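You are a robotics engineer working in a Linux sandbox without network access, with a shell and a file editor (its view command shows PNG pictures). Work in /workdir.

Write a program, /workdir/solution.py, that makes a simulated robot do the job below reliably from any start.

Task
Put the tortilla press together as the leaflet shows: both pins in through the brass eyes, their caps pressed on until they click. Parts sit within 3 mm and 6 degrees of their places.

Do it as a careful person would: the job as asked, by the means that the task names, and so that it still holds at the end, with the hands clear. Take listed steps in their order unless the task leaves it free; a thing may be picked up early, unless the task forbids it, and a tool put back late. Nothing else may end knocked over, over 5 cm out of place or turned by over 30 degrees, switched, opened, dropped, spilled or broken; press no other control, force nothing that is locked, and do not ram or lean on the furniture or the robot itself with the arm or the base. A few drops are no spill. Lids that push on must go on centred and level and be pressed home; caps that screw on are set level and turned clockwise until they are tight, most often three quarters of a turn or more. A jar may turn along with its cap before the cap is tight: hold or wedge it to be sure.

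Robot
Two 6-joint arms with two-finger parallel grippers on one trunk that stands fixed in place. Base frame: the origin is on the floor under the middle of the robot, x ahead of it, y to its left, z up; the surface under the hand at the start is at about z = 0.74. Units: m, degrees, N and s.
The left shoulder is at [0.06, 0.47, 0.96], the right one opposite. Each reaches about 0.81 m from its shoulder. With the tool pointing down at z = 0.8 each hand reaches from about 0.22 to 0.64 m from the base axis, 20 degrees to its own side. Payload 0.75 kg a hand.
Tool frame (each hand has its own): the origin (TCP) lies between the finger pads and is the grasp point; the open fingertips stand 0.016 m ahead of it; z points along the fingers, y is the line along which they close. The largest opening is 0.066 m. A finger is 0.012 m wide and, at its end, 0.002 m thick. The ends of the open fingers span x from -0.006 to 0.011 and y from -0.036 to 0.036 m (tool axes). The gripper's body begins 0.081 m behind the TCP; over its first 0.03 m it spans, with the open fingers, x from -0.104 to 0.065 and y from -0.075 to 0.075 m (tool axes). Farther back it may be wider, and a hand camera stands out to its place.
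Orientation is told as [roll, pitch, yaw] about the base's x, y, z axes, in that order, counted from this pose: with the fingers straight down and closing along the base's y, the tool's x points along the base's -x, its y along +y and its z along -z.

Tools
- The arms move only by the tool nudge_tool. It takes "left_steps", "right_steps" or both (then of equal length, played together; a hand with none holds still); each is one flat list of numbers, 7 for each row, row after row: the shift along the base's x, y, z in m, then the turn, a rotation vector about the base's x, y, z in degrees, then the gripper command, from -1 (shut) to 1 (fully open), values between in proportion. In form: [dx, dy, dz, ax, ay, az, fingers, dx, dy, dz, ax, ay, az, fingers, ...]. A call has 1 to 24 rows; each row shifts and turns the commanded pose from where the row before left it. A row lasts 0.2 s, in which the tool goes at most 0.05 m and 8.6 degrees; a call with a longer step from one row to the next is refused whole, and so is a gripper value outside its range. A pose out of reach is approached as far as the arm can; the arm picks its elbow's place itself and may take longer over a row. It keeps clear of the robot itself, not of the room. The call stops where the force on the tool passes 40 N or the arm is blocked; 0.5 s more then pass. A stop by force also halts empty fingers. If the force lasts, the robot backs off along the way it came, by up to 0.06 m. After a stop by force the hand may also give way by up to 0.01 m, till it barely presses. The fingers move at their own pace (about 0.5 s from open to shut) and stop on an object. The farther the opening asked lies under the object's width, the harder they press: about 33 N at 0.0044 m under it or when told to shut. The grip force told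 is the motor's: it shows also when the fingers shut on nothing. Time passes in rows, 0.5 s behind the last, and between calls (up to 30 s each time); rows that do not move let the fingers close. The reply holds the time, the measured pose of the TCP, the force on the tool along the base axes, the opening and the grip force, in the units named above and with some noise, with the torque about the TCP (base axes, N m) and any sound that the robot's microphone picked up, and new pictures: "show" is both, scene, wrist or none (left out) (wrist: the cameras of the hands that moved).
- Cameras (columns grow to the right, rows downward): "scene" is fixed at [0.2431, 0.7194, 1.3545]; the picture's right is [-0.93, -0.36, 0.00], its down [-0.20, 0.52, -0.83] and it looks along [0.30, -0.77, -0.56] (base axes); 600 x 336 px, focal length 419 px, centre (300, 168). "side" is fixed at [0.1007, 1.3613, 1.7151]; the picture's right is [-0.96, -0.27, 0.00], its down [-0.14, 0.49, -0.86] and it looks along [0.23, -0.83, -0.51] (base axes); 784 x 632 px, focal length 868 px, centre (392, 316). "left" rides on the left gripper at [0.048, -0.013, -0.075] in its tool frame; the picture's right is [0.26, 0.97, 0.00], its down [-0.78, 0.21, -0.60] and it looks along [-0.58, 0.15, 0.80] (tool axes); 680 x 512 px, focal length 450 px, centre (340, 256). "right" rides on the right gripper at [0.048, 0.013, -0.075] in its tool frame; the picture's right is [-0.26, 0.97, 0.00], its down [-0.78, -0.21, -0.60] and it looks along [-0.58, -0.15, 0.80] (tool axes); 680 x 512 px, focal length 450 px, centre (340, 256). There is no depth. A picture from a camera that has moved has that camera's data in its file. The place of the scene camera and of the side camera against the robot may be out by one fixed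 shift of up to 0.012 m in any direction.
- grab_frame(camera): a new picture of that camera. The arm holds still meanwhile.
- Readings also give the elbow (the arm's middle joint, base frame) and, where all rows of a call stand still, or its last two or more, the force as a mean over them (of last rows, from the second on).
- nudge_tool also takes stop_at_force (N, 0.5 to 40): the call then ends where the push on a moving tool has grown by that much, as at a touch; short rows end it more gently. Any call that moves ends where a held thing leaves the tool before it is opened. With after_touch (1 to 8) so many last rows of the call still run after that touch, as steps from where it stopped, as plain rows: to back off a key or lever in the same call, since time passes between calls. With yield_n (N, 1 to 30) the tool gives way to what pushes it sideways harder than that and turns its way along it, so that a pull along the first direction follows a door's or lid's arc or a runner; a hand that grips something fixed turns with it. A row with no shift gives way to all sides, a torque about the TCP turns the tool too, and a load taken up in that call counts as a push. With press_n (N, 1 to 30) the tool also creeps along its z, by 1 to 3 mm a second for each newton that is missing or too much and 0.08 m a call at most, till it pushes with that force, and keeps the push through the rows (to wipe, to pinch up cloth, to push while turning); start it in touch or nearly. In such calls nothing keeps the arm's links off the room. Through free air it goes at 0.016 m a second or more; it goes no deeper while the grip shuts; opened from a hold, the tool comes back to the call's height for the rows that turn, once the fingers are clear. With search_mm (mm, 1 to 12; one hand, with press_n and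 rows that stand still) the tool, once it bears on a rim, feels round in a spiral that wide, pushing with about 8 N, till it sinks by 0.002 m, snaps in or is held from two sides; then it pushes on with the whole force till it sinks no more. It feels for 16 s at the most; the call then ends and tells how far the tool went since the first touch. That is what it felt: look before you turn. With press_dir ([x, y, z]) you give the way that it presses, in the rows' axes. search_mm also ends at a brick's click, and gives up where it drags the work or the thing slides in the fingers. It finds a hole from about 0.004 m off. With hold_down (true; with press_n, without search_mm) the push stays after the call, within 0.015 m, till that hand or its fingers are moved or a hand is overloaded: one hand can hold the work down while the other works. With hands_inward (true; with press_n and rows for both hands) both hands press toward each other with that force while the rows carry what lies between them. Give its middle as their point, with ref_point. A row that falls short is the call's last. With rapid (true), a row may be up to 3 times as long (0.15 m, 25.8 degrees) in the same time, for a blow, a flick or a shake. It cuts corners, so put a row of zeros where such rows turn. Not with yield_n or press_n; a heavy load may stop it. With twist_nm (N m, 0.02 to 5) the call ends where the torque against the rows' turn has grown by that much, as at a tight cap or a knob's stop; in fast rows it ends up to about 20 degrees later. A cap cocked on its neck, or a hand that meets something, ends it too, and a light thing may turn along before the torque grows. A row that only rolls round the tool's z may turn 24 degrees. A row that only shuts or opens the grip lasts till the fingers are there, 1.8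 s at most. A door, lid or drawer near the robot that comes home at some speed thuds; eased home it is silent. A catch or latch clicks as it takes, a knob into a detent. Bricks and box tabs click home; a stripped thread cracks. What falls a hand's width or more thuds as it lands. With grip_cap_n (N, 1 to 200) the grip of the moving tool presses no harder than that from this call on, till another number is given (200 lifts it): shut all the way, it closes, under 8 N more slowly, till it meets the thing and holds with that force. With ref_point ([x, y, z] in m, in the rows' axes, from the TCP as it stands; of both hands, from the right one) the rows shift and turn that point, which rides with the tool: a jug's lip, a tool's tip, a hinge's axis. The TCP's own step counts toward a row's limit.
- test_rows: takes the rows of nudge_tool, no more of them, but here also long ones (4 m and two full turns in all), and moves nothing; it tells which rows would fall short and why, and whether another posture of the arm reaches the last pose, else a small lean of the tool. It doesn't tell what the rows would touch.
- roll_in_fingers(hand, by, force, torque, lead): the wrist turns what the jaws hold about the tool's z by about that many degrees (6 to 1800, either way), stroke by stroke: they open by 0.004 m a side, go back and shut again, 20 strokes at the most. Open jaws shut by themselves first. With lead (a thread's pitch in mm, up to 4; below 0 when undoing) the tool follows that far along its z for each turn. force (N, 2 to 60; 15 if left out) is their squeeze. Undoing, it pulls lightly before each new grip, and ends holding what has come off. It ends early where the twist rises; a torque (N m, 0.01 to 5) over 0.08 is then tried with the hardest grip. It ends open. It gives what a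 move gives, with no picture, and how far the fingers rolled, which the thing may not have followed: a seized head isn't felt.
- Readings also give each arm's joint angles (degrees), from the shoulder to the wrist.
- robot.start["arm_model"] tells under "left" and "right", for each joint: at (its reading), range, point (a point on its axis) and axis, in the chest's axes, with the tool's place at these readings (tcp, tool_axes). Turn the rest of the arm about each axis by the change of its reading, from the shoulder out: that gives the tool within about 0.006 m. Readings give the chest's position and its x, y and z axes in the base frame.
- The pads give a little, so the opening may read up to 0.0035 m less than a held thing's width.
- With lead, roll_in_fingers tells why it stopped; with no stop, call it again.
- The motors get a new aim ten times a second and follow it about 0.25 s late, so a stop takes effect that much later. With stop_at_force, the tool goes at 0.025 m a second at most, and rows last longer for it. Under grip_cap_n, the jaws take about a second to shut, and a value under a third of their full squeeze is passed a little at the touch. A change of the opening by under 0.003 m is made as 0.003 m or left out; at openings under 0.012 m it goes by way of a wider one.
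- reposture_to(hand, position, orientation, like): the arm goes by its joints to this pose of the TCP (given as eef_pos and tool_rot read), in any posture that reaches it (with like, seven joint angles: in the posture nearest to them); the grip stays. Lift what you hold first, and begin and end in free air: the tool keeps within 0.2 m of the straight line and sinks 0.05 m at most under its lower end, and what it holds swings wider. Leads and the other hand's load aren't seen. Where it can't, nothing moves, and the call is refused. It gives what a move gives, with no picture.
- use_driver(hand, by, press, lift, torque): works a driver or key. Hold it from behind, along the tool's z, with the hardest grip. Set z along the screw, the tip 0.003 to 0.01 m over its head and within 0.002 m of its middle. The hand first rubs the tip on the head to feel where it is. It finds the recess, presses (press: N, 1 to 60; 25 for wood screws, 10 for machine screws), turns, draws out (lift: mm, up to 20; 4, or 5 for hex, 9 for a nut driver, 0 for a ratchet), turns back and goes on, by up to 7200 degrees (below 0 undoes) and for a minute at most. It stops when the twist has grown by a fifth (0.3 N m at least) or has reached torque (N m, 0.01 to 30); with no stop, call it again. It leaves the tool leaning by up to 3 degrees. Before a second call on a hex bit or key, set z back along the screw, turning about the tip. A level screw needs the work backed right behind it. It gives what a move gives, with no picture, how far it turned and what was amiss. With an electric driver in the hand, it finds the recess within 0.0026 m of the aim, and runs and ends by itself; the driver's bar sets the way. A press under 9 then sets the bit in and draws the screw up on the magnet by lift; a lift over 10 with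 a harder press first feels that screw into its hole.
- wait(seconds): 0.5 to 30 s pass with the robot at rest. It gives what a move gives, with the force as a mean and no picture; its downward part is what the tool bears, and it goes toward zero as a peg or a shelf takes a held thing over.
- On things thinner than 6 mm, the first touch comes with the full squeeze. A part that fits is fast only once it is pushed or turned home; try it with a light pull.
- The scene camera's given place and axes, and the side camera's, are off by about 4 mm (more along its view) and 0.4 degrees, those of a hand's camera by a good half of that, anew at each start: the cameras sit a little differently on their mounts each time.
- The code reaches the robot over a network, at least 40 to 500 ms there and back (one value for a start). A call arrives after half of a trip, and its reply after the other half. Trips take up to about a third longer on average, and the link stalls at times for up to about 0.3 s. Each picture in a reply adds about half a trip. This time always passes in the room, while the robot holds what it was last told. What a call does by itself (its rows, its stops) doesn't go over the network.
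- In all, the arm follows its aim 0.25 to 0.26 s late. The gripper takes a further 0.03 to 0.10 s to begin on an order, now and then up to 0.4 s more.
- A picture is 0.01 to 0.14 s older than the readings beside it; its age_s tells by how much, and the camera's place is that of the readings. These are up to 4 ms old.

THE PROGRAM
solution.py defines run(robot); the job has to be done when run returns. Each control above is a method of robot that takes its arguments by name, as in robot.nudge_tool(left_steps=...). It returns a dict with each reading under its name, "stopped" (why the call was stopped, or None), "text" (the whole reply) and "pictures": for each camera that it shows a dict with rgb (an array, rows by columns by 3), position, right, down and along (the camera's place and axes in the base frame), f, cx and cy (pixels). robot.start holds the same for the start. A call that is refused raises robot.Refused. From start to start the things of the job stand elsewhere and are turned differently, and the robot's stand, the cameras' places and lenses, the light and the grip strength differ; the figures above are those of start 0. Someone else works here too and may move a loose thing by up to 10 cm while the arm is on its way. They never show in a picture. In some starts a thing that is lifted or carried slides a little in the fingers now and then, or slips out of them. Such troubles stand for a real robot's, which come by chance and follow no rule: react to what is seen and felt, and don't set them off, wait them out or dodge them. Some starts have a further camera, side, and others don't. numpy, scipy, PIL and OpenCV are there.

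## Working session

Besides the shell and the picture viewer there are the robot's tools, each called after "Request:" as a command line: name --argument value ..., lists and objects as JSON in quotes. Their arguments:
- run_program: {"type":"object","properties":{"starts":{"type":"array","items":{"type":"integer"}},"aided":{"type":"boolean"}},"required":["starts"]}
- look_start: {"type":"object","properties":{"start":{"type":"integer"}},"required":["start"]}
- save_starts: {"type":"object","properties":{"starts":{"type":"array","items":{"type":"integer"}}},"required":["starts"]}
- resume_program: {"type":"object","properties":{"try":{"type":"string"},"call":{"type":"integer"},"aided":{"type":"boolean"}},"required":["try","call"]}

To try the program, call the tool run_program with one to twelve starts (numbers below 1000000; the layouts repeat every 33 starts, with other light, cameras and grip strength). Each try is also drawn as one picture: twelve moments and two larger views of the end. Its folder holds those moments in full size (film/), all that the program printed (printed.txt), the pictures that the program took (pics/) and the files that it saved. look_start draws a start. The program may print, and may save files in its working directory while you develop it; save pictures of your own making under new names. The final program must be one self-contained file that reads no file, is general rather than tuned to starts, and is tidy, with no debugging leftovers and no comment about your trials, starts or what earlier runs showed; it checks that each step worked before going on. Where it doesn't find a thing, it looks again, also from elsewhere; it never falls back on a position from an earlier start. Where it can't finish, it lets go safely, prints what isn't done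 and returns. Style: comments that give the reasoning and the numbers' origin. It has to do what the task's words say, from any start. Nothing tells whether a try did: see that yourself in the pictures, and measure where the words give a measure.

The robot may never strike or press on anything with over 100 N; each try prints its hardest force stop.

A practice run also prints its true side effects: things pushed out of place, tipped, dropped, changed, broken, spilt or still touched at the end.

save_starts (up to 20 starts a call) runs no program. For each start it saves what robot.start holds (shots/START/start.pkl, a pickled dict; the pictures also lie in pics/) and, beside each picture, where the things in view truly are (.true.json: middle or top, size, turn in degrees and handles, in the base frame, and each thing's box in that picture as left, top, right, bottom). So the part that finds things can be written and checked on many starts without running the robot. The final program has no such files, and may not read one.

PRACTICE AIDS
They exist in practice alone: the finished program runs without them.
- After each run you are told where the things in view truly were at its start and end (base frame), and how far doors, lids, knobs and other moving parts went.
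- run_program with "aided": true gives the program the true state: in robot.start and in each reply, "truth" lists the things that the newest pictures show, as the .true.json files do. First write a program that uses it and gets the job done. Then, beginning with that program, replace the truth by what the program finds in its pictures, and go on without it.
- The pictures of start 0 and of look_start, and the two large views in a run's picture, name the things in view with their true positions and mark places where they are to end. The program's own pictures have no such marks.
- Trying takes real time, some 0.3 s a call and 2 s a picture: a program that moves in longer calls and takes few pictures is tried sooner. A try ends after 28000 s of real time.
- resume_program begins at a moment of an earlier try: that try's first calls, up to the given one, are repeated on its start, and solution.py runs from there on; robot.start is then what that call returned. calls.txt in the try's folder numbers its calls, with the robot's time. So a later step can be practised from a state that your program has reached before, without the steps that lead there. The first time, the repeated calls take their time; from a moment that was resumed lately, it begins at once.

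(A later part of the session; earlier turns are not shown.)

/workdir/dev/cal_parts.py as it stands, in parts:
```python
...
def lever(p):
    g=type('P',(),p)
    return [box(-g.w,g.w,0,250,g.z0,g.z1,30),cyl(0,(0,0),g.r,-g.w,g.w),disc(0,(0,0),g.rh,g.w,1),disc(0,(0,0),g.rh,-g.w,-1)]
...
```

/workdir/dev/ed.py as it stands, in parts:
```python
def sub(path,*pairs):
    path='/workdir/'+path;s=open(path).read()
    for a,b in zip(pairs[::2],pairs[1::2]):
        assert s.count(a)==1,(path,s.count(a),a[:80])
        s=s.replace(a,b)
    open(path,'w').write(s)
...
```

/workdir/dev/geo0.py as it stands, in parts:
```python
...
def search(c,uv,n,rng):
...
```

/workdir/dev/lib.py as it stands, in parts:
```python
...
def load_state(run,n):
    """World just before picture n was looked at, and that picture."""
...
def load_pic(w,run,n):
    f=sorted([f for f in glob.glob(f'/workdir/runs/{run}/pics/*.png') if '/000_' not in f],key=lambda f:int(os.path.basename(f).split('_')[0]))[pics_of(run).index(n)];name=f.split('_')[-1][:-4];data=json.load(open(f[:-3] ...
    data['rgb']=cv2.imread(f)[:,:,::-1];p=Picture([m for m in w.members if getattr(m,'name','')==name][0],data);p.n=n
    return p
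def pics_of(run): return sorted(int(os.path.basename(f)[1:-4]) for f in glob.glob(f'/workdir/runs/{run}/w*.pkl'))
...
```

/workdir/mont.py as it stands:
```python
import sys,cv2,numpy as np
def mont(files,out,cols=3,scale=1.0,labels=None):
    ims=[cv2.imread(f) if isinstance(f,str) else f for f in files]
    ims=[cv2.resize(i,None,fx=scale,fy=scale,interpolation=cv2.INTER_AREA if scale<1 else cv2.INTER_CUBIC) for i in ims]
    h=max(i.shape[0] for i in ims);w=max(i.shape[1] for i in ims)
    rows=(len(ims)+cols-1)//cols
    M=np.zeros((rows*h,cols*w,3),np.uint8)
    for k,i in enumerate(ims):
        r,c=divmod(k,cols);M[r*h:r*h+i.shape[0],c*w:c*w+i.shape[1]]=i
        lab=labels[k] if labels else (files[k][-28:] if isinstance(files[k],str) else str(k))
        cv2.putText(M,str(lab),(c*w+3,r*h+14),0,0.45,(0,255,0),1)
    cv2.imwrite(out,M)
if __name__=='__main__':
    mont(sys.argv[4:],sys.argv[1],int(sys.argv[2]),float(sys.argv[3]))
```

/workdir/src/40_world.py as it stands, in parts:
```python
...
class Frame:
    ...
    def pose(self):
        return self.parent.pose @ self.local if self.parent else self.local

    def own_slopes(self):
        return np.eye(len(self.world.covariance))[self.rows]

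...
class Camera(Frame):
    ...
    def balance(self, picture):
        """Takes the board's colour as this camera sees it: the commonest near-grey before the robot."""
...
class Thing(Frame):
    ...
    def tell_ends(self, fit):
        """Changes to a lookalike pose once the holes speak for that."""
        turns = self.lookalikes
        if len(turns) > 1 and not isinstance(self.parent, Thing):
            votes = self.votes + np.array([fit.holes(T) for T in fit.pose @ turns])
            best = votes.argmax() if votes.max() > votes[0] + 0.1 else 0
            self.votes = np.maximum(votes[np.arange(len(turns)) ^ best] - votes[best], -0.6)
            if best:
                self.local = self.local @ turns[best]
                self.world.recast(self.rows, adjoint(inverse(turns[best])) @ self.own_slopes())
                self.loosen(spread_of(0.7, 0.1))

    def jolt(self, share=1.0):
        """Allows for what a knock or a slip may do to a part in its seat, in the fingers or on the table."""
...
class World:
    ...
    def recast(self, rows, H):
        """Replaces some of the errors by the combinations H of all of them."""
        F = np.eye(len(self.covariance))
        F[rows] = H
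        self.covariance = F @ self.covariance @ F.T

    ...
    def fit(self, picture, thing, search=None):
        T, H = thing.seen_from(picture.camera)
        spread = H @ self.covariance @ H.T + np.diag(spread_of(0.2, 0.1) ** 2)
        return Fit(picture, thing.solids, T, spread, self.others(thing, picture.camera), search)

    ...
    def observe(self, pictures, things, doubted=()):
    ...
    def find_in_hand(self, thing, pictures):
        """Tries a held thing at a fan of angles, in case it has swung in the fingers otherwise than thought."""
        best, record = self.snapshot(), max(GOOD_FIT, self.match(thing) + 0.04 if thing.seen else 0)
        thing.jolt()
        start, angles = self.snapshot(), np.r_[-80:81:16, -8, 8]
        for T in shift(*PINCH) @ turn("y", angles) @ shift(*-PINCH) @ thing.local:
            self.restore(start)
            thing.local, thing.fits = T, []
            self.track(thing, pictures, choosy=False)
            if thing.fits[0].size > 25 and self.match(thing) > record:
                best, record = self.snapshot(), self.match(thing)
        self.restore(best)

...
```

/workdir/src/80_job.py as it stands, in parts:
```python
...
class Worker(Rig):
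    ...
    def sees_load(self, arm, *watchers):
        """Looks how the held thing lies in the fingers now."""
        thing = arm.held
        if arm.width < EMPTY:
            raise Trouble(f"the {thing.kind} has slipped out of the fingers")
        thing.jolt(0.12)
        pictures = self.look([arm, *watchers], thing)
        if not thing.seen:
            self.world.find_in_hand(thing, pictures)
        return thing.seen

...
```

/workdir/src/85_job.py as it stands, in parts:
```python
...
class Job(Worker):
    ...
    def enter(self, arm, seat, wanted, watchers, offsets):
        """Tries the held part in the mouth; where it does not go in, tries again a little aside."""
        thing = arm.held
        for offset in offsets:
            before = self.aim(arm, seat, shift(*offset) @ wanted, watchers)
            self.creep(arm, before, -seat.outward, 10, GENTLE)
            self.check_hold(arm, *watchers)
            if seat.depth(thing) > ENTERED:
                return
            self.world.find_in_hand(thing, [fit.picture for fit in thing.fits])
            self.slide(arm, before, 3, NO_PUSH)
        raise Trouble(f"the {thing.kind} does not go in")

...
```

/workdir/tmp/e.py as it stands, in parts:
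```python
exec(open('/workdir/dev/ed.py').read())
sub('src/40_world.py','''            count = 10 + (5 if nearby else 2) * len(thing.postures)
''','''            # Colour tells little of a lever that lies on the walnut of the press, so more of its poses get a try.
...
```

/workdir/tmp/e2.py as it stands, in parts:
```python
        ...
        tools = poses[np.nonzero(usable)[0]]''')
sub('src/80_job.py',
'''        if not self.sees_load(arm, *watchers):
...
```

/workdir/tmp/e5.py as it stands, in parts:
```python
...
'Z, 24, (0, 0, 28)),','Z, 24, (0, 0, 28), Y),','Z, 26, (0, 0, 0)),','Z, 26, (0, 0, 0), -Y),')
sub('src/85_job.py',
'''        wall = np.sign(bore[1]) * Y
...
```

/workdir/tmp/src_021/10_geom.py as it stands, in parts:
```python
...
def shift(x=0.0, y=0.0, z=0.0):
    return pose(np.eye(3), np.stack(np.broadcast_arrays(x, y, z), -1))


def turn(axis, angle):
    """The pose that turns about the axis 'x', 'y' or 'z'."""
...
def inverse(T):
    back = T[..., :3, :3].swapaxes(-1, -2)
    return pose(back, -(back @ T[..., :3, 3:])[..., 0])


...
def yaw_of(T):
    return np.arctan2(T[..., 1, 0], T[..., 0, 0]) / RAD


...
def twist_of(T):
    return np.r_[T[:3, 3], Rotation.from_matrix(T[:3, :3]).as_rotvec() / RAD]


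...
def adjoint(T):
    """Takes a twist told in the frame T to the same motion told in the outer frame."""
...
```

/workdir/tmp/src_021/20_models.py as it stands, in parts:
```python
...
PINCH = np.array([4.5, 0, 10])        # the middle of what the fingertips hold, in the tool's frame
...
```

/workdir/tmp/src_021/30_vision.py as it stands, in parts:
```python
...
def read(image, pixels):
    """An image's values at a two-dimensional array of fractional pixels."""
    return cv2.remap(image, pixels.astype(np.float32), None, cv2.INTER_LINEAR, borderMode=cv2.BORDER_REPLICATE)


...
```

```bash
cd /workdir && cat > dev/t_hand.py <<'E'
exec(open('/workdir/dev/lib.py').read())
# replays the looks at a held part near its seat and shows where the fan search would change the estimate
import re
t0=time.time();N=ch=0
for f in sorted(glob.glob(f'runs/{sys.argv[1]}*/trace.txt')):
    run=f.split('/')[1];prev=''
    for l in open(f,errors='ignore'):
        if ' creep ' in l: prev='creep'
        m=re.search(r'seen \[([\d, ]+)\].*slip',l)
        if not m: continue
        ns=list(map(int,m[1].split(',')));was,prev=prev,''
        low=any(int(q)<35 for q in re.findall(r'(?:blo|pin|cap|lev|pla):[lr](\d+)/\d+ ',l))
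        if not((was=='creep' and sys.argv[2]=='c') or (low and sys.argv[2]=='l')) or time.time()-t0>500: continue
        w,p=load_state(run,ns[-1]);ps=[load_pic(w,run,n) for n in ns];arm=[a for a in w.arms if a.camera is ps[0].camera][0];th=arm.held
        if not th: continue
        th.jolt(.12);w.observe(ps,[w.base,w.plate,th],[th]);L=th.local;q0=[int(100*f.quality) for f in th.fits];t1=time.time()
        if sys.argv[2]=='l' and th.seen: continue
        w.find_in_hand(th,ps);N+=1
        if th.local is not L or sys.argv[2]=='l':
            d=twist_of(shift(*-PINCH)@th.local@inverse(L)@shift(*PINCH));ch+=1
            print(run,ns,th.kind,q0,[int(100*f.quality) for f in th.fits],d.round(1),'%.1fs'%(time.time()-t1),flush=True)
print(N,ch)
E
export OMP_NUM_THREADS=1; python3 dev/t_hand.py 021 c > tmp/h1.txt 2>&1 & OMP_NUM_THREADS=1 python3 dev/t_hand.py '0[12][015-9]' l > tmp/h2.txt 2>&1; wait; cat tmp/h1.txt | tail -50; tail -30 tmp/h2.txt
```

```text
021_start100 [200] cap [53] [62] [-6.7  1.7 16.6 -1.2  5.2 -1.4] 0.5s
021_start100 [268, 269] block [39, 73] [49, 68] [ 0.6 -0.3  1.  -1.1 -2.4 -0.4] 1.2s
021_start103 [307] cap [62] [66] [-2.5  1.2  4.3  3.6 -6.1  3.4] 0.8s
021_start105 [222] pin [49] [56] [ 0.4  1.7  9.5  0.3 31.1 -3.7] 0.6s
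021_start105 [230] pin [44] [56] [-1.   1.9  9.4 -0.4 20.8 -0.3] 0.6s
021_start105 [396, 397] block [63, 66] [74, 66] [ 0.1 -0.1  0.3  0.3 -0.1  0.1] 0.7s
021_start105 [535] pin [51] [57] [-1.2  1.6 10.3 -0.7 32.5 -1. ] 0.6s
021_start105 [544] pin [51] [56] [-0.6  1.3  9.3 -0.1 31.3 -1.9] 0.5s
021_start108 [246] cap [64] [75] [-2.1  1.1  3.9  4.3 -5.9  3.1] 0.5s
021_start109 [239] cap [65] [73] [-2.4  1.2  4.8  4.1 -6.1  2.4] 0.5s
021_start110 [266] pin [51] [57] [-0.3  1.4 12.2  1.4 31.7 -0.3] 0.6s
021_start110 [416, 417] block [81, 68] [90, 71] [-0.7  0.2  0.7  2.  -1.8  2. ] 0.7s
021_start112 [48] plate [81] [85] [ 0.5  0.1 -0.6 -1.6  0.  -0.7] 0.7s
021_start112 [307] block [54] [63] [-1.9  1.2  7.2 -1.4  2.9 -0.3] 0.6s
021_start120 [221] cap [48] [52] [-1.6  0.9  2.5  3.  -1.   1.9] 0.8s
021_start120 [324, 325] block [86, 55] [86, 68] [ 0.2 -0.1 -0.6  0.1 -8.2  0.1] 1.1s
021_start120 [344, 345] block [81, 52] [85, 64] [ 0.1 -0.  -0.7 -0.3 -8.9 -0.3] 1.1s
021_start120 [362, 363] block [81, 52] [82, 65] [ 0.2 -0.  -0.6 -0.3 -7.8 -0.4] 1.2s
021_start120 [374, 375] block [81, 55] [80, 67] [ 0.2 -0.  -0.6 -0.2 -7.9 -0.2] 1.2s
021_start120 [454, 455] block [85, 54] [81, 66] [ 0.3 -0.1 -0.6  0.7 -9.   1.1] 1.2s
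021_start120 [553] lever [74] [84] [-2.2 -0.  -2.   0.  -3.8 -0.1] 1.0s
021_start120 [579, 580] lever [84, 55] [83, 0] [ -1.8   0.1  -2.4   4.1 -21.1  -5.8] 1.2s
021_start122 [194] pin [47] [55] [-0.4  2.   9.9 -0.4 32.3 -3.1] 0.9s
021_start122 [203] pin [45] [55] [-1.4  3.2 11.9 -5.3 33.9 -7.7] 0.9s
021_start124 [330, 331] block [36, 57] [42, 61] [ 0.1 -0.4  0.5 -0.6  1.1  0.1] 1.2s
276 25
0 0
```

```bash
cd /workdir && cat > tmp/e1.py <<'E'
import sys;sys.path.insert(0,'dev')
from ed import *
sub('src/40_world.py','if thing.fits[0].size > 25 and','if min(fit.size for fit in thing.fits) > 25 and')
sub('src/80_job.py','self.world.find_in_hand(thing, pictures)','self.world.find_in_hand(thing, pictures[:1])')
sub('src/85_job.py','''            self.world.find_in_hand(thing, [fit.picture for fit in thing.fits])
''','''            if len(thing.fits) > 1:         # one view alone can be matched at more than one angle
                self.world.find_in_hand(thing, [fit.picture for fit in thing.fits])
''')
E
python3 tmp/e1.py; python3 dev/build.py dev/trace.py dev/x_1.py; rm -rf tmp/src_022; cp -r src tmp/src_022; awk 'length>120' src/*.py
```

```text
(no output)
```

Request:
run_program --starts '[132,135,137,139,140,144,147,148,149,150,151,152]'

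```text
start 132: the program ran to its end; ended at 978 s after 522 calls; force stops 0; side effects: none; picture: runs/022_start132/film.png
truly, at the start (base frame, m): press base middle [0.437, -0.046, 0.805], turned -107.0 degrees; top plate middle [0.548, 0.234, 0.772], turned 179.0 degrees; brass wear block middle [0.597, -0.261, 0.766], turned -54.0 degrees; walnut lever middle [0.467, -0.207, 0.765], turned -88.0 degrees; red-headed pivot pin middle [0.492, -0.319, 0.762], turned 174.0 degrees; red-headed pivot pin middle [0.417, -0.322, 0.762], turned 174.0 degrees; red pin cap middle [0.331, 0.208, 0.762], turned 176.0 degrees; red pin cap middle [0.333, 0.119, 0.762], turned 176.0 degrees; grey prep board middle [0.459, -0.058, 0.752], turned -88.0 degrees
truly, at the end (base frame, m): press base middle [0.428, -0.019, 0.805], turned -92.0 degrees; top plate middle [0.443, -0.02, 0.797], turned -92.0 degrees; brass wear block middle [0.478, -0.021, 0.819], turned -91.0 degrees; walnut lever middle [0.446, -0.019, 0.846], turned -92.0 degrees; red-headed pivot pin middle [0.531, -0.026, 0.804], turned 178.0 degrees; red-headed pivot pin middle [0.328, -0.019, 0.845], turned 179.0 degrees; red pin cap middle [0.329, 0.026, 0.845], turned -179.0 degrees; red pin cap middle [0.532, 0.019, 0.804], turned 178.0 degrees; brown carton right bottom flap middle [0.365, 0.64, 0.744], turned to -0.0 degrees (shut 90.0, open 0.0); red tape gun middle [0.524, 0.469, 0.769], turned 10.0 degrees; brown carton back bottom flap middle [0.361, 0.675, 0.751], turned to 0.0 degrees (shut 90.0, open 0.0); brown carton right wall middle [0.45, 0.64, 0.744], turned to 2.0 degrees (shut 90.0, open 0.0); brown carton back wall middle [0.45, 0.675, 0.751], turned to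 178.0 degrees (shut 90.0, open 0.0)
truly, parts that move: brown carton right bottom flap turns from 90 (shut) to 0 (open) degrees: -0 at the start, -0 to -0 on the way, -0 at the end; brown carton back bottom flap turns from 90 (shut) to 0 (open) degrees: 0 at the start, 0 to 0 on the way, 0 at the end; brown carton right wall turns from 90 (shut) to 0 (open) degrees: 2 at the start, 2 to 2 on the way, 2 at the end; brown carton back wall turns from 90 (shut) to 0 (open) degrees: 178 at the start, 178 to 178 on the way, 178 at the end; brown carton right top flap turns from 90 (shut) to 0 (open) degrees: -0 at the start, -0 to -0 on the way, -0 at the end; brown carton back top flap turns from 90 (shut) to 0 (open) degrees: 0 at the start, 0 to 0 on the way, 0 at the end
The press is assembled.

start 135: the program ran to its end; ended at 959 s after 538 calls; force stops 0; side effects: none; picture: runs/022_start135/film.png
truly, at the start (base frame, m): press base middle [0.498, -0.014, 0.805], turned 29.0 degrees; top plate middle [0.521, 0.238, 0.772], turned -91.0 degrees; brass wear block middle [0.542, -0.213, 0.766], turned -123.0 degrees; walnut lever middle [0.326, -0.232, 0.765], turned 180.0 degrees; red-headed pivot pin middle [0.492, -0.249, 0.762], turned 171.0 degrees; red-headed pivot pin middle [0.417, -0.248, 0.762], turned 171.0 degrees; red pin cap middle [0.357, 0.286, 0.762], turned 174.0 degrees; red pin cap middle [0.355, 0.196, 0.762], turned 174.0 degrees; grey prep board middle [0.472, 0.014, 0.752], turned -91.0 degrees
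truly, at the end (base frame, m): press base middle [0.432, -0.007, 0.805], turned -88.0 degrees; top plate middle [0.447, -0.006, 0.797], turned -89.0 degrees; brass wear block middle [0.482, -0.005, 0.819], turned -88.0 degrees; walnut lever middle [0.45, -0.007, 0.846], turned -89.0 degrees; red-headed pivot pin middle [0.535, -0.008, 0.804], turned -178.0 degrees; red-headed pivot pin middle [0.332, -0.014, 0.845], turned -1.0 degrees; red pin cap middle [0.331, 0.032, 0.846], turned -1.0 degrees; red pin cap middle [0.534, 0.037, 0.804], turned -178.0 degrees; red tape gun middle [0.524, 0.519, 0.769], turned 10.0 degrees; brown carton right bottom flap middle [0.365, 0.69, 0.744], turned to -0.0 degrees (shut 90.0, open 0.0); brown carton back bottom flap middle [0.361, 0.725, 0.751], turned to 0.0 degrees (shut 90.0, open 0.0); brown carton right wall middle [0.45, 0.69, 0.744], turned to 2.0 degrees (shut 90.0, open 0.0)
truly, parts that move: brown carton right bottom flap turns from 90 (shut) to 0 (open) degrees: -0 at the start, -0 to -0 on the way, -0 at the end; brown carton back bottom flap turns from 90 (shut) to 0 (open) degrees: 0 at the start, 0 to 0 on the way, 0 at the end; brown carton right wall turns from 90 (shut) to 0 (open) degrees: 2 at the start, 2 to 2 on the way, 2 at the end; brown carton right top flap turns from 90 (shut) to 0 (open) degrees: -0 at the start, -0 to -0 on the way, -0 at the end; brown carton back wall turns from 90 (shut) to 0 (open) degrees: 178 at the start, 178 to 178 on the way, 178 at the end; brown carton back top flap turns from 90 (shut) to 0 (open) degrees: 0 at the start, 0 to 0 on the way, 0 at the end
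Trouble: no hand can bring the lever to its place.
The press is assembled.

start 137: the program ran to its end; ended at 954 s after 518 calls; force stops 0; side effects: none; picture: runs/022_start137/film.png
truly, at the start (base frame, m): press base middle [0.48, 0.115, 0.805], turned -90.0 degrees; top plate middle [0.469, 0.396, 0.772], turned -176.0 degrees; brass wear block middle [0.619, -0.177, 0.766], turned -50.0 degrees; walnut lever middle [0.419, -0.049, 0.765], turned -80.0 degrees; red-headed pivot pin middle [0.48, -0.148, 0.762], turned 172.0 degrees; red-headed pivot pin middle [0.405, -0.148, 0.762], turned 172.0 degrees; red pin cap middle [0.335, 0.385, 0.762], turned 175.0 degrees; red pin cap middle [0.335, 0.295, 0.762], turned 175.0 degrees; grey prep board middle [0.455, 0.115, 0.752], turned -90.0 degrees; press leaflet middle [0.746, 0.118, 0.873], turned -91.0 degrees
truly, at the end (base frame, m): press base middle [0.419, 0.027, 0.805], turned -87.0 degrees; top plate middle [0.434, 0.027, 0.797], turned -87.0 degrees; brass wear block middle [0.469, 0.029, 0.819], turned -86.0 degrees; walnut lever middle [0.437, 0.029, 0.846], turned -87.0 degrees; red-headed pivot pin middle [0.522, 0.028, 0.804], turned -177.0 degrees; red-headed pivot pin middle [0.319, 0.018, 0.845], turned 2.0 degrees; red pin cap middle [0.317, 0.063, 0.845], turned 3.0 degrees; red pin cap middle [0.519, 0.073, 0.804], turned -177.0 degrees; red tape gun middle [0.524, 0.619, 0.769], turned 10.0 degrees
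truly, parts that move: brown carton right wall turns from 90 (shut) to 0 (open) degrees: 2 at the start, 2 to 2 on the way, 2 at the end; brown carton right bottom flap turns from 90 (shut) to 0 (open) degrees: -0 at the start, -0 to -0 on the way, -0 at the end; brown carton back wall turns from 90 (shut) to 0 (open) degrees: 178 at the start, 178 to 178 on the way, 178 at the end; brown carton back top flap turns from 90 (shut) to 0 (open) degrees: 0 at the start, 0 to 0 on the way, 0 at the end; brown carton back bottom flap turns from 90 (shut) to 0 (open) degrees: 0 at the start, 0 to 0 on the way, 0 at the end
Trouble: the lever has slipped in the fingers.
The press is assembled.

start 139: the program ran to its end; ended at 908 s after 459 calls; force stops 0; side effects: none; picture: runs/022_start139/film.png
truly, at the start (base frame, m): press base middle [0.443, 0.063, 0.805], turned -91.0 degrees; top plate middle [0.448, 0.344, 0.772], turned 72.0 degrees; brass wear block middle [0.529, -0.241, 0.766], turned 104.0 degrees; walnut lever middle [0.304, -0.247, 0.765], turned 9.0 degrees; red-headed pivot pin middle [0.441, -0.199, 0.762], turned 171.0 degrees; red-headed pivot pin middle [0.366, -0.199, 0.762], turned 171.0 degrees; red pin cap middle [0.301, 0.335, 0.762], turned 174.0 degrees; red pin cap middle [0.3, 0.245, 0.762], turned 174.0 degrees; grey prep board middle [0.418, 0.064, 0.752], turned -91.0 degrees
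truly, at the end (base frame, m): press base middle [0.431, 0.016, 0.805], turned -85.0 degrees; top plate middle [0.446, 0.017, 0.797], turned -86.0 degrees; brass wear block middle [0.482, 0.02, 0.819], turned 94.0 degrees; walnut lever middle [0.45, 0.017, 0.846], turned -85.0 degrees; red-headed pivot pin middle [0.534, 0.021, 0.804], turned -175.0 degrees; red-headed pivot pin middle [0.332, 0.004, 0.845], turned -174.0 degrees; red pin cap middle [0.328, 0.049, 0.846], turned 4.0 degrees; red pin cap middle [0.53, 0.066, 0.804], turned -175.0 degrees; red tape gun middle [0.474, 0.569, 0.769], turned 10.0 degrees
truly, parts that move: brown carton right wall turns from 90 (shut) to 0 (open) degrees: 2 at the start, 2 to 2 on the way, 2 at the end; brown carton right bottom flap turns from 90 (shut) to 0 (open) degrees: -0 at the start, -0 to -0 on the way, -0 at the end; brown carton back top flap turns from 90 (shut) to 0 (open) degrees: 0 at the start, 0 to 0 on the way, 0 at the end; brown carton back wall turns from 90 (shut) to 0 (open) degrees: 178 at the start, 178 to 178 on the way, 178 at the end; brown carton back bottom flap turns from 90 (shut) to 0 (open) degrees: 0 at the start, 0 to 0 on the way, 0 at the end
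The press is assembled.

start 140: the program ran to its end; ended at 1102 s after 487 calls; force stops 0; side effects: none; picture: runs/022_start140/film.png
truly, at the start (base frame, m): press base middle [0.477, 0.036, 0.805], turned -87.0 degrees; top plate middle [0.547, 0.236, 0.772], turned 93.0 degrees; brass wear block middle [0.684, -0.271, 0.754], turned 35.0 degrees; walnut lever middle [0.508, -0.133, 0.765], turned -90.0 degrees; red-headed pivot pin middle [0.529, -0.246, 0.762], turned 172.0 degrees; red-headed pivot pin middle [0.454, -0.246, 0.762], turned 172.0 degrees; red pin cap middle [0.383, 0.286, 0.762], turned 175.0 degrees; red pin cap middle [0.383, 0.196, 0.762], turned 175.0 degrees; grey prep board middle [0.504, 0.017, 0.752], turned -90.0 degrees
truly, at the end (base frame, m): press base middle [0.424, 0.007, 0.804], turned -91.0 degrees; top plate middle [0.44, 0.007, 0.796], turned -90.0 degrees; brass wear block middle [0.475, 0.007, 0.818], turned 90.0 degrees; walnut lever middle [0.442, 0.005, 0.844], turned -91.0 degrees; red-headed pivot pin middle [0.527, 0.002, 0.805], turned -180.0 degrees; red-headed pivot pin middle [0.324, 0.004, 0.842], turned -179.0 degrees; red pin cap middle [0.324, 0.049, 0.842], turned -169.0 degrees; red pin cap middle [0.528, 0.047, 0.805], turned -180.0 degrees; red tape gun middle [0.574, 0.519, 0.769], turned 10.0 degrees
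truly, parts that move: brown carton right bottom flap turns from 90 (shut) to 0 (open) degrees: -0 at the start, -0 to -0 on the way, -0 at the end; brown carton back bottom flap turns from 90 (shut) to 0 (open) degrees: 0 at the start, 0 to 0 on the way, 0 at the end; brown carton back wall turns from 90 (shut) to 0 (open) degrees: 178 at the start, 178 to 178 on the way, 178 at the end
Trouble: stopped in row 3 (left hand): the held thing left the tool; the commanded pose is now the measured one.
Trouble: the plate has moved.
The press is assembled.

start 144: the program ran to its end; ended at 897 s after 496 calls; force stops 0; side effects: none; picture: runs/022_start144/film.png
truly, at the start (base frame, m): press base middle [0.549, 0.063, 0.805], turned -90.0 degrees; top plate middle [0.562, 0.345, 0.772], turned 169.0 degrees; brass wear block middle [0.671, -0.228, 0.766], turned 77.0 degrees; walnut lever middle [0.38, -0.145, 0.765], turned 175.0 degrees; red-headed pivot pin middle [0.548, -0.2, 0.762], turned 172.0 degrees; red-headed pivot pin middle [0.473, -0.2, 0.762], turned 172.0 degrees; red pin cap middle [0.405, 0.333, 0.762], turned 174.0 degrees; red pin cap middle [0.405, 0.243, 0.762], turned 174.0 degrees; grey prep board middle [0.524, 0.063, 0.752], turned -90.0 degrees
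truly, at the end (base frame, m): press base middle [0.43, 0.016, 0.804], turned -89.0 degrees; top plate middle [0.445, 0.017, 0.796], turned -89.0 degrees; brass wear block middle [0.48, 0.018, 0.818], turned 91.0 degrees; walnut lever middle [0.448, 0.016, 0.844], turned -89.0 degrees; red-headed pivot pin middle [0.533, 0.015, 0.805], turned -179.0 degrees; red-headed pivot pin middle [0.329, 0.011, 0.842], turned -179.0 degrees; red pin cap middle [0.328, 0.056, 0.842], turned 4.0 degrees; red pin cap middle [0.532, 0.06, 0.805], turned -179.0 degrees
truly, parts that move: brown carton back top flap turns from 90 (shut) to 0 (open) degrees: 0 at the start, 0 to 0 on the way, 0 at the end; brown carton back wall turns from 90 (shut) to 0 (open) degrees: 178 at the start, 178 to 178 on the way, 178 at the end; brown carton back bottom flap turns from 90 (shut) to 0 (open) degrees: 0 at the start, 0 to 0 on the way, 0 at the end; brown carton right bottom flap turns from 90 (shut) to 0 (open) degrees: -0 at the start, -0 to -0 on the way, -0 at the end
The press is assembled.

start 147: the program ran to its end; ended at 990 s after 555 calls; force stops 0; side effects: none; picture: runs/022_start147/film.png
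truly, at the start (base frame, m): press base middle [0.499, 0.025, 0.805], turned 21.0 degrees; top plate middle [0.518, 0.335, 0.772], turned -167.0 degrees; brass wear block middle [0.529, -0.241, 0.766], turned -30.0 degrees; walnut lever middle [0.306, -0.173, 0.765], turned 168.0 degrees; red-headed pivot pin middle [0.48, -0.198, 0.762], turned 172.0 degrees; red-headed pivot pin middle [0.405, -0.198, 0.762], turned 172.0 degrees; red pin cap middle [0.335, 0.335, 0.762], turned 175.0 degrees; red pin cap middle [0.335, 0.245, 0.762], turned 175.0 degrees; grey prep board middle [0.455, 0.065, 0.752], turned -90.0 degrees; press leaflet middle [0.76, 0.073, 0.873], turned -95.0 degrees
truly, at the end (base frame, m): press base middle [0.424, 0.024, 0.805], turned -87.0 degrees; top plate middle [0.439, 0.025, 0.797], turned -87.0 degrees; brass wear block middle [0.474, 0.027, 0.819], turned -87.0 degrees; walnut lever middle [0.443, 0.025, 0.846], turned -87.0 degrees; red-headed pivot pin middle [0.324, 0.015, 0.845], turned -176.0 degrees; red pin cap middle [0.322, 0.06, 0.845], turned 3.0 degrees; red pin cap middle [0.525, 0.071, 0.804], turned -177.0 degrees; red tape gun middle [0.524, 0.569, 0.769], turned 10.0 degrees
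truly, parts that move: brown carton back wall turns from 90 (shut) to 0 (open) degrees: 178 at the start, 178 to 178 on the way, 178 at the end; brown carton right bottom flap turns from 90 (shut) to 0 (open) degrees: -0 at the start, -0 to -0 on the way, -0 at the end; brown carton back bottom flap turns from 90 (shut) to 0 (open) degrees: 0 at the start, 0 to 0 on the way, 0 at the end
Trouble: stopped in row 12 (right hand): the held thing left the tool; the commanded pose is now the measured one.
The press is assembled.

start 148: the program ran to its end; ended at 891 s after 489 calls; force stops 0; side effects: none; picture: runs/022_start148/film.png
truly, at the start (base frame, m): press base middle [0.489, 0.061, 0.805], turned -91.0 degrees; top plate middle [0.506, 0.292, 0.772], turned -179.0 degrees; brass wear block middle [0.604, -0.156, 0.766], turned -71.0 degrees; walnut lever middle [0.307, 0.103, 0.765], turned 1.0 degrees; red-headed pivot pin middle [0.486, -0.202, 0.762], turned 171.0 degrees; red-headed pivot pin middle [0.411, -0.201, 0.762], turned 171.0 degrees; red pin cap middle [0.347, 0.332, 0.762], turned 174.0 degrees; red pin cap middle [0.346, 0.242, 0.762], turned 174.0 degrees; grey prep board middle [0.464, 0.061, 0.752], turned -91.0 degrees
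truly, at the end (base frame, m): press base middle [0.421, 0.01, 0.805], turned -88.0 degrees; top plate middle [0.436, 0.01, 0.797], turned -88.0 degrees; brass wear block middle [0.472, 0.011, 0.819], turned -88.0 degrees; walnut lever middle [0.44, 0.012, 0.846], turned -88.0 degrees; red-headed pivot pin middle [0.524, 0.01, 0.804], turned -177.0 degrees; red-headed pivot pin middle [0.321, 0.002, 0.845], turned -176.0 degrees; red pin cap middle [0.319, 0.048, 0.846], turned 2.0 degrees; red pin cap middle [0.523, 0.056, 0.804], turned 1.0 degrees; red tape gun middle [0.524, 0.569, 0.769], turned 10.0 degrees
truly, parts that move: brown carton right bottom flap turns from 90 (shut) to 0 (open) degrees: -0 at the start, -0 to -0 on the way, -0 at the end; brown carton right wall turns from 90 (shut) to 0 (open) degrees: 2 at the start, 2 to 2 on the way, 2 at the end; brown carton back bottom flap turns from 90 (shut) to 0 (open) degrees: 0 at the start, 0 to 0 on the way, 0 at the end; brown carton back wall turns from 90 (shut) to 0 (open) degrees: 178 at the start, 178 to 178 on the way, 178 at the end
The press is assembled.

start 149: the program ran to its end; ended at 896 s after 446 calls; force stops 0; side effects: none; picture: runs/022_start149/film.png
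truly, at the start (base frame, m): press base middle [0.53, 0.015, 0.805], turned -90.0 degrees; top plate middle [0.571, 0.249, 0.772], turned 142.0 degrees; brass wear block middle [0.604, -0.337, 0.754], turned -41.0 degrees; walnut lever middle [0.509, -0.135, 0.765], turned -90.0 degrees; red-headed pivot pin middle [0.53, -0.248, 0.762], turned 172.0 degrees; red-headed pivot pin middle [0.455, -0.248, 0.762], turned 172.0 degrees; red pin cap middle [0.385, 0.285, 0.762], turned 175.0 degrees; red pin cap middle [0.385, 0.195, 0.762], turned 175.0 degrees; grey prep board middle [0.505, 0.015, 0.752], turned -90.0 degrees
truly, at the end (base frame, m): press base middle [0.412, 0.013, 0.804], turned -91.0 degrees; top plate middle [0.427, 0.012, 0.796], turned -90.0 degrees; brass wear block middle [0.462, 0.012, 0.818], turned -90.0 degrees; walnut lever middle [0.43, 0.012, 0.844], turned -91.0 degrees; red-headed pivot pin middle [0.515, 0.008, 0.804], turned -1.0 degrees; red-headed pivot pin middle [0.311, 0.01, 0.842], turned -179.0 degrees; red pin cap middle [0.312, 0.055, 0.842], turned -1.0 degrees; red pin cap middle [0.515, 0.053, 0.804], turned -1.0 degrees; red tape gun middle [0.574, 0.519, 0.769], turned 10.0 degrees
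truly, parts that move: brown carton back bottom flap turns from 90 (shut) to 0 (open) degrees: 0 at the start, 0 to 0 on the way, 0 at the end; brown carton right bottom flap turns from 90 (shut) to 0 (open) degrees: -0 at the start, -0 to -0 on the way, -0 at the end; brown carton back wall turns from 90 (shut) to 0 (open) degrees: 178 at the start, 178 to 178 on the way, 178 at the end
The press is assembled.

start 150: the program ran to its end; ended at 843 s after 486 calls; force stops 0; side effects: none; picture: runs/022_start150/film.png
truly, at the start (base frame, m): press base middle [0.417, 0.045, 0.805], turned -90.0 degrees; top plate middle [0.474, 0.317, 0.772], turned -17.0 degrees; brass wear block middle [0.493, -0.224, 0.766], turned 86.0 degrees; walnut lever middle [0.396, -0.105, 0.765], turned -90.0 degrees; red-headed pivot pin middle [0.417, -0.218, 0.762], turned 172.0 degrees; red-headed pivot pin middle [0.342, -0.218, 0.762], turned 172.0 degrees; red pin cap middle [0.271, 0.315, 0.762], turned 175.0 degrees; red pin cap middle [0.271, 0.225, 0.762], turned 175.0 degrees; grey prep board middle [0.392, 0.045, 0.752], turned -90.0 degrees; press leaflet middle [0.721, 0.027, 0.873], turned -85.0 degrees
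truly, at the end (base frame, m): press base middle [0.41, 0.008, 0.805], turned -86.0 degrees; top plate middle [0.425, 0.011, 0.797], turned -86.0 degrees; brass wear block middle [0.46, 0.013, 0.819], turned 93.0 degrees; walnut lever middle [0.428, 0.01, 0.846], turned -86.0 degrees; red-headed pivot pin middle [0.513, 0.012, 0.804], turned -175.0 degrees; red-headed pivot pin middle [0.31, -0.003, 0.845], turned -174.0 degrees; red pin cap middle [0.307, 0.042, 0.845], turned 4.0 degrees; red pin cap middle [0.51, 0.057, 0.804], turned 3.0 degrees; red tape gun middle [0.474, 0.569, 0.769], turned 10.0 degrees
truly, parts that move: brown carton right wall turns from 90 (shut) to 0 (open) degrees: 2 at the start, 2 to 2 on the way, 2 at the end; brown carton right bottom flap turns from 90 (shut) to 0 (open) degrees: -0 at the start, -0 to -0 on the way, -0 at the end; brown carton back bottom flap turns from 90 (shut) to 0 (open) degrees: 0 at the start, 0 to 0 on the way, 0 at the end; brown carton back wall turns from 90 (shut) to 0 (open) degrees: 178 at the start, 178 to 178 on the way, 178 at the end
The press is assembled.

start 151: the program ran to its end; ended at 975 s after 522 calls; force stops 0; side effects: none; picture: runs/022_start151/film.png
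truly, at the start (base frame, m): press base middle [0.43, 0.015, 0.805], turned -90.0 degrees; top plate middle [0.459, 0.27, 0.772], turned -112.0 degrees; brass wear block middle [0.578, -0.168, 0.754], turned 90.0 degrees; walnut lever middle [0.409, -0.135, 0.765], turned -90.0 degrees; red-headed pivot pin middle [0.43, -0.248, 0.762], turned 172.0 degrees; red-headed pivot pin middle [0.355, -0.248, 0.762], turned 172.0 degrees; red pin cap middle [0.285, 0.285, 0.762], turned 175.0 degrees; red pin cap middle [0.285, 0.195, 0.762], turned 175.0 degrees; grey prep board middle [0.405, 0.015, 0.752], turned -90.0 degrees; red tape gun middle [0.474, 0.519, 0.769], turned 10.0 degrees; press leaflet middle [0.722, -0.061, 0.873], turned -90.0 degrees
truly, at the end (base frame, m): press base middle [0.432, 0.017, 0.805], turned -90.0 degrees; top plate middle [0.447, 0.016, 0.797], turned -89.0 degrees; brass wear block middle [0.482, 0.016, 0.819], turned 90.0 degrees; walnut lever middle [0.45, 0.018, 0.846], turned -90.0 degrees; red-headed pivot pin middle [0.535, 0.014, 0.804], turned -179.0 degrees; red-headed pivot pin middle [0.332, 0.013, 0.845], turned -178.0 degrees; red pin cap middle [0.332, 0.059, 0.845], turned -178.0 degrees; red pin cap middle [0.535, 0.059, 0.805], turned -179.0 degrees; red tape gun middle [0.474, 0.519, 0.769], turned 10.0 degrees; brown carton right bottom flap middle [0.315, 0.69, 0.744], turned to -0.0 degrees (shut 90.0, open 0.0); brown carton right wall middle [0.4, 0.69, 0.744], turned to 2.0 degrees (shut 90.0, open 0.0); brown carton back bottom flap middle [0.311, 0.725, 0.751], turned to 0.0 degrees (shut 90.0, open 0.0)
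truly, parts that move: brown carton right wall turns from 90 (shut) to 0 (open) degrees: 2 at the start, 2 to 2 on the way, 2 at the end; brown carton back bottom flap turns from 90 (shut) to 0 (open) degrees: 0 at the start, 0 to 0 on the way, 0 at the end; brown carton right bottom flap turns from 90 (shut) to 0 (open) degrees: -0 at the start, -0 to -0 on the way, -0 at the end; brown carton back wall turns from 90 (shut) to 0 (open) degrees: 178 at the start, 178 to 178 on the way, 178 at the end; brown carton right top flap turns from 90 (shut) to 0 (open) degrees: -0 at the start, -0 to -0 on the way, -0 at the end; brown carton back top flap turns from 90 (shut) to 0 (open) degrees: 0 at the start, 0 to 0 on the way, 0 at the end
Trouble: stopped in row 12 (left hand): the held thing left the tool; the commanded pose is now the measured one.
The press is assembled.

start 152: the program ran to its end; ended at 860 s after 472 calls; force stops 0; side effects: none; picture: runs/022_start152/film.png
truly, at the start (base frame, m): press base middle [0.52, 0.059, 0.805], turned -90.0 degrees; top plate middle [0.531, 0.318, 0.772], turned -85.0 degrees; brass wear block middle [0.568, -0.242, 0.766], turned -23.0 degrees; walnut lever middle [0.34, 0.068, 0.765], turned -8.0 degrees; red-headed pivot pin middle [0.521, -0.203, 0.762], turned 172.0 degrees; red-headed pivot pin middle [0.446, -0.203, 0.762], turned 172.0 degrees; red pin cap middle [0.374, 0.329, 0.762], turned 175.0 degrees; red pin cap middle [0.375, 0.239, 0.762], turned 175.0 degrees; grey prep board middle [0.495, 0.059, 0.752], turned -90.0 degrees
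truly, at the end (base frame, m): press base middle [0.415, 0.014, 0.804], turned -91.0 degrees; top plate middle [0.43, 0.013, 0.796], turned -90.0 degrees; brass wear block middle [0.465, 0.013, 0.818], turned -91.0 degrees; walnut lever middle [0.433, 0.013, 0.844], turned -91.0 degrees; red-headed pivot pin middle [0.518, 0.009, 0.804], turned 180.0 degrees; red-headed pivot pin middle [0.314, 0.011, 0.842], turned -180.0 degrees; red pin cap middle [0.315, 0.057, 0.842], turned -179.0 degrees; red pin cap middle [0.518, 0.054, 0.805], turned 179.0 degrees
truly, parts that move: brown carton right wall turns from 90 (shut) to 0 (open) degrees: 2 at the start, 2 to 2 on the way, 2 at the end; brown carton right top flap turns from 90 (shut) to 0 (open) degrees: -0 at the start, -0 to -0 on the way, -0 at the end; brown carton right bottom flap turns from 90 (shut) to 0 (open) degrees: -0 at the start, -0 to -0 on the way, -0 at the end; brown carton back bottom flap turns from 90 (shut) to 0 (open) degrees: 0 at the start, 0 to 0 on the way, 0 at the end; brown carton back wall turns from 90 (shut) to 0 (open) degrees: 178 at the start, 178 to 178 on the way, 178 at the end
The press is assembled.
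```

```bash
cd /workdir; for s in 135 137 140 147 151; do echo "== $s"; for n in $(grep -a TROUBLE runs/022_start$s/trace.txt | awk '{print $1}'); do W=190 dev/tr 022_start$s $((n-14)) $((n+0)) | sed 's/| top plate \[[^]]*\] [0-9.]* //' | grep -a -v -E "keep|free_hand|assemble|survey|recommand" | tail -9 | cut -c1-170; echo; done; done
```

```text
== 135
 14 find cap True [354.7 281.9 762.] -91 [0 -0 1.] [(77, 44)]
 14 find cap False [0 -0 0.] 0 [0 0 1.] []
 14 watch
 16 seen [16] bas:l85/160 pla:l79/201 boa:l81/166 lea:l51/24 cap:l74/33 
 16 find cap True [354 191.1 762.] -179 [0 0 1.] [(60, 13)]
 16 inspect lever
 18 seen [18] bas:r88/30 boa:r81/152 
 18 find lever True [324.6 -236.6 763.5] -0 [-0 -0 -1.] [(86, 179)]
 18 TROUBLE no hand can bring the lever to its place

== 137
 38 seen [38] bas:l91/79 boa:l75/159 
 38 find lever True [421.9 -50.4 764.1] -80 [0 0 1.] [(86, 214)]
 38 plan 24 right z [0.5 0.1 -0.9] x [-0.9 -0.1 -0.5] place (array([348.3, -194.6, 763.6]), 60)
 38 pick
 41 seen [41] bas:r85/56 lev:r54/144 
 48 seen [48] bas:r84/46 lev:r51/149 
 52 seen [52] bas:r88/50 lev:r29/180 slip [0.7 -0 -0.1 0 0 -0.]
 52 TROUBLE the lever has slipped in the fingers
 52 put_down right [224 -136 764.]

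== 140
 48 seen [48] bas:l83/50 pla:l81/270 
 52 seen [52] bas:l71/21 pla:l80/326 
 57 seen [57] bas:l86/18 pla:l80/266 slip [0.6 0.2 1.3 0.3 0.1 0.1]
 57 present left top plate
 58 TEXT nudge_tool ['stopped in row 3 (left hand): the held thing left the tool; the commanded pose is now the measured one']
 59 TROUBLE stopped in row 3 (left hand): the held thing left the tool; the commanded pose is now the measured one
 59 let_go left

 77 fit_bar top plate plate
 77 inspect plate
 79 seen [79] boa:l78/167 
 81 seen [81] bas:l76/27 boa:l86/77 
 81 find plate True [541.5 230.8 772.1] 93 [0 0 1.] [(63, 440), (74, 297)]
 81 plan 24 left z [-0.1 -0 -1.] x [1 0 -0.1] place None
 81 pick
 84 seen [84] bas:l85/50 pla:l6/271 
 84 TROUBLE the plate has moved

== 147
 52 drag right
 62 TEXT nudge_tool ['stopped in row 12 (right hand): the held thing left the tool; the commanded pose is now the measured one']
 63 TROUBLE stopped in row 12 (right hand): the held thing left the tool; the commanded pose is now the measured one
 63 let_go right

== 151
 18 plan 24 left z [0.2 -0.1 -1.] x [-0.9 0.4 -0.3] place None
 18 pick
 21 seen [21] pla:l82/292 
 26 seen [26] pla:l83/312 
 30 seen [30] pla:l80/257 slip [1.4 0.3 -0.3 0.3 -0.4 -0.1]
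 30 present left top plate
 31 TEXT nudge_tool ['heard: thud', 'stopped in row 12 (left hand): the held thing left the tool; the commanded pose is now the measured one']
 32 TROUBLE stopped in row 12 (left hand): the held thing left the tool; the commanded pose is now the measured one
 32 let_go left
```

```bash
cd /workdir && dev/f 022_135 16 70; dev/f 022_137 50 110 seen | head -30; dev/mo 022_137 2 0.8 38 41 48 52;  W=200 dev/tr 022_start147 50 66 all
```

```text
 16 find cap True [354 191.1 762 ] -179 [0 0 1.] [(60, 13)]
 18 find lever True [324.6 -236.6 763.5] -0 [-0 -0 -1.] [(86, 179)]
 18 TROUBLE no hand can bring the lever to its place
 35 find lever True [321.8 -237.9 764.9] 180 [-0 -0 1.] [(83, 146)]
 35 plan 24 right z [0 0 -1.] x [-0 -1 -0.] place (array([334.4, -251.8, 767.1]), 29)
 45 seen [45] bas:r92/20 lev:r85/245 slip [0.3 0.2 -1.8 1.3 -0.1 -0.2]
 48 seen [48] lev:r87/241 slip [-0.2 0.3 -1.9 1.4 0 -0.1]

 52 seen [52] bas:r88/50 lev:r29/180 slip [0.7 -0 -0.1 0 0 -0 ]
 52 TROUBLE the lever has slipped in the fingers
 54 seen [54] lev:r38/172 slip [1 0.3 -0.4 1.4 -0.4 -0.6]
 65 seen [64, 65] bas:s62/139,s83/212 pla:s81/85,s84/178 boa:s79/134,s82/235 lev:s54/54,s35/73 lea:s71/157,s69/233 
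 68 seen [68] bas:r85/322 pla:r79/89 boa:r77/208 lev:r11/25 lea:r74/82 
 70 seen [70] bas:r81/135 boa:r76/166 lev:r46/123 lea:r68/60 blo:r80/25 pin:r66/74 pin:r57/69 
 74 seen [74] bas:l86/314 pla:l81/192 boa:l76/139 lea:l67/90 
 76 seen [76] bas:l86/109 pla:l78/218 boa:l72/147 lea:l62/124 cap:l78/38 cap:l59/46 
 78 seen [78] bas:l82/201 
 81 seen [81] bas:l80/233 
 105 seen [105] bas:l82/372 boa:l76/105 
 107 seen [107] pla:l68/326 boa:l80/62 
 107 plan 24 left z [0 -0.3 -1 ] x [-0.1 1 -0.3] place None
 110 seen [110] bas:l90/132 pla:l88/258 

 50 r [522.9 -82.1 846.2] err [1.1 1.6 2.2 0.4 -0.5 -0.] F [-0.8 -0.3 0.3] w59.3 
 51 r [521.5 -84.5 842.4] err [-0.3 -0.8 -1.6 -0.2 0.2 -0.] F [-0.3 -0.3 0.8] w59.3 
 52 width 34.7 F [0.2 1 3.8] grip 22.3
 52 drag right
 53 r [499.3 -88.7 842.] err [1.5 -1.1 0.1 -0.2 -0.3 0.5] F [4.2 2.6 -1.9] w35.1 push 0.0
 54 r [474.5 -90.3 842.4] err [0.6 -1.6 0.5 -0.1 -0.5 1.] F [7 3.7 -1.] w35.5 push 3.4
 55 r [448 -87.7 842.4] err [-2.4 -0.8 0.5 -0.3 0.2 1.2] F [5.9 3.3 -0.] w35.9 push 5.8
 56 r [423.8 -82.8 842.3] err [-3.8 -0.3 0.4 -0.1 0.1 1.5] F [5 3.7 -0.6] w36.3 push 4.9
 57 r [400.2 -76.4 842.4] err [-5.8 -0.8 0.4 -0.5 0.4 1.5] F [2.1 0.9 -2.6] w37.1 push 4.4
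 58 r [387.1 -68.4 842.4] err [1.2 -2.1 0.5 -0.2 -0 1.] F [-0.7 -4.2 -0.7] w37.8 push 1.6
 59 r [368.6 -52.8 842.7] err [0.7 2.3 0.8 0.7 -0.2 0.4] F [-1 -4.9 -2.3] w38.2 push 4.2
 60 r [353.2 -39 843.1] err [1.2 3.2 1.2 1.1 -0.1 0.9] F [0.7 -3.1 -1.3] w38.2 push 4.8
 61 r [339.9 -25.9 844.] err [1.2 2.1 2.1 1 -0.2 0.5] F [0.6 -4.2 -1.3] w37.1 push 3.3
 62 TEXT nudge_tool ['stopped in row 12 (right hand): the held thing left the tool; the commanded pose is now the measured one']
 62 recommand right
 63 TROUBLE stopped in row 12 (right hand): the held thing left the tool; the commanded pose is now the measured one
 63 assemble
 63 free_hand left
 63 free_hand right
 63 let_go right
 65 width 24.2 F [1.6 3 -0.3] grip 0.1
 66 r [327.4 1 911.2] err [2.2 0 5.2 0.7 -0.2 0.2] F [-0.2 -0.2 -1.4] w24.2 
 66 survey
```

View /workdir/tmp/m1.png

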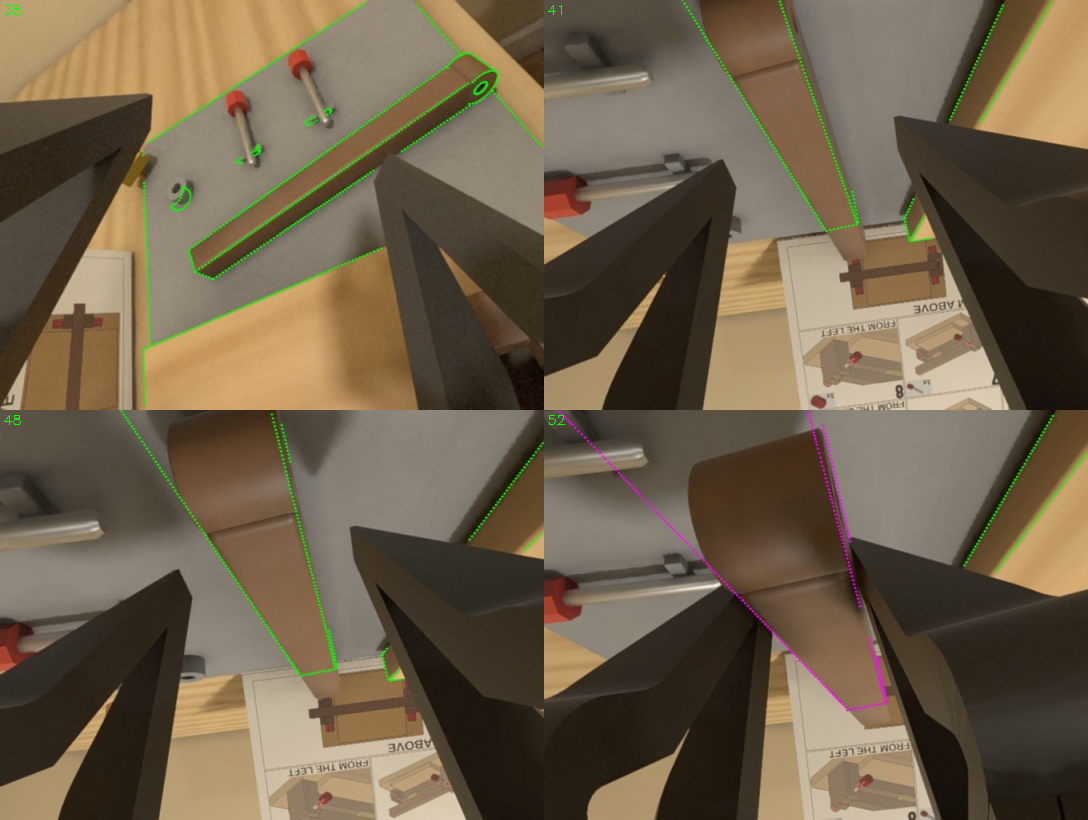

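```bash
cd /workdir && cat > tmp/e1.py <<'E'
import sys;sys.path.insert(0,'dev')
from ed import *
sub('src/40_world.py','''                self.local = self.local @ turns[best]
                self.world.recast(self.rows, adjoint(inverse(turns[best])) @ self.own_slopes())
''','''                T = turns[best]
                if self.kind == "lever" and (self.pose @ T)[2, :3] @ (Z - X) < 0:
                    T = T @ turn("y", 180)      # the same shape, but the way up that its resting poses have
                self.local = self.local @ T
                self.world.recast(self.rows, adjoint(inverse(T)) @ self.own_slopes())
''')
E
python3 tmp/e1.py; cat > tmp/t3.py <<'E'
exec(open('/workdir/dev/lib.py').read())
run='022_start135'
for n in pics_of(run)[:7]:
    w,p=load_state(run,n);print(n,p.camera.name,w.lever.known,w.lever.pose[2,:3].round(1),w.lever.votes,end=' -> ')
    p.camera.balance(p);w.observe([p],w.things[:5]);print(w.lever.pose[2,:3].round(1),w.lever.votes,yaw_of(w.lever.pose@turn('z',90)))
E
OMP_NUM_THREADS=1 python3 tmp/t3.py; grep -a -h "find lever True" runs/02[12]*/trace.txt | grep -a -v -E "\[ ?-?0\.[0-9]? +-?0\.[0-9]? +1\. ?\]" | cut -c1-120
```

```text
4 scene False [0. 0. 1.] [0. 0. 0. 0.] -> [0. 0. 1.] [0. 0. 0. 0.] 90.0
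5 side False [0. 0. 1.] [0. 0. 0. 0.] -> [0. 0. 1.] [0. 0. 0. 0.] 90.0
8 right True [-0.  0. -1.] [ 0.  -0.2 -0.6 -0.6] -> [-0. -0. -1.] [ 0.  -0.2 -0.6 -0.6] -90.43563080438766
10 right True [-0. -0. -1.] [ 0.  -0.2 -0.6 -0.6] -> [-0. -0. -1.] [ 0.  -0.2 -0.6 -0.6] -90.37224967618995
14 left True [-0. -0. -1.] [ 0.  -0.2 -0.6 -0.6] -> [-0. -0. -1.] [ 0.  -0.2 -0.6 -0.6] -90.3613937937331
16 left True [-0. -0. -1.] [ 0.  -0.2 -0.6 -0.6] -> [-0. -0. -1.] [ 0.  -0.2 -0.6 -0.6] -90.39961599535361
18 right True [-0. -0. -1.] [ 0.  -0.2 -0.6 -0.6] -> [-0. -0. -1.] [ 0.  -0.6 -0.6 -0.6] -90.4309296356016
   5     find lever True [ 324.6 -243.   764. ] -1 [-0.  0. -1.] [(77, 82), (0, 0)]
  18     find lever True [ 324.6 -236.6  763.5] -0 [-0. -0. -1.] [(86, 179)]
```

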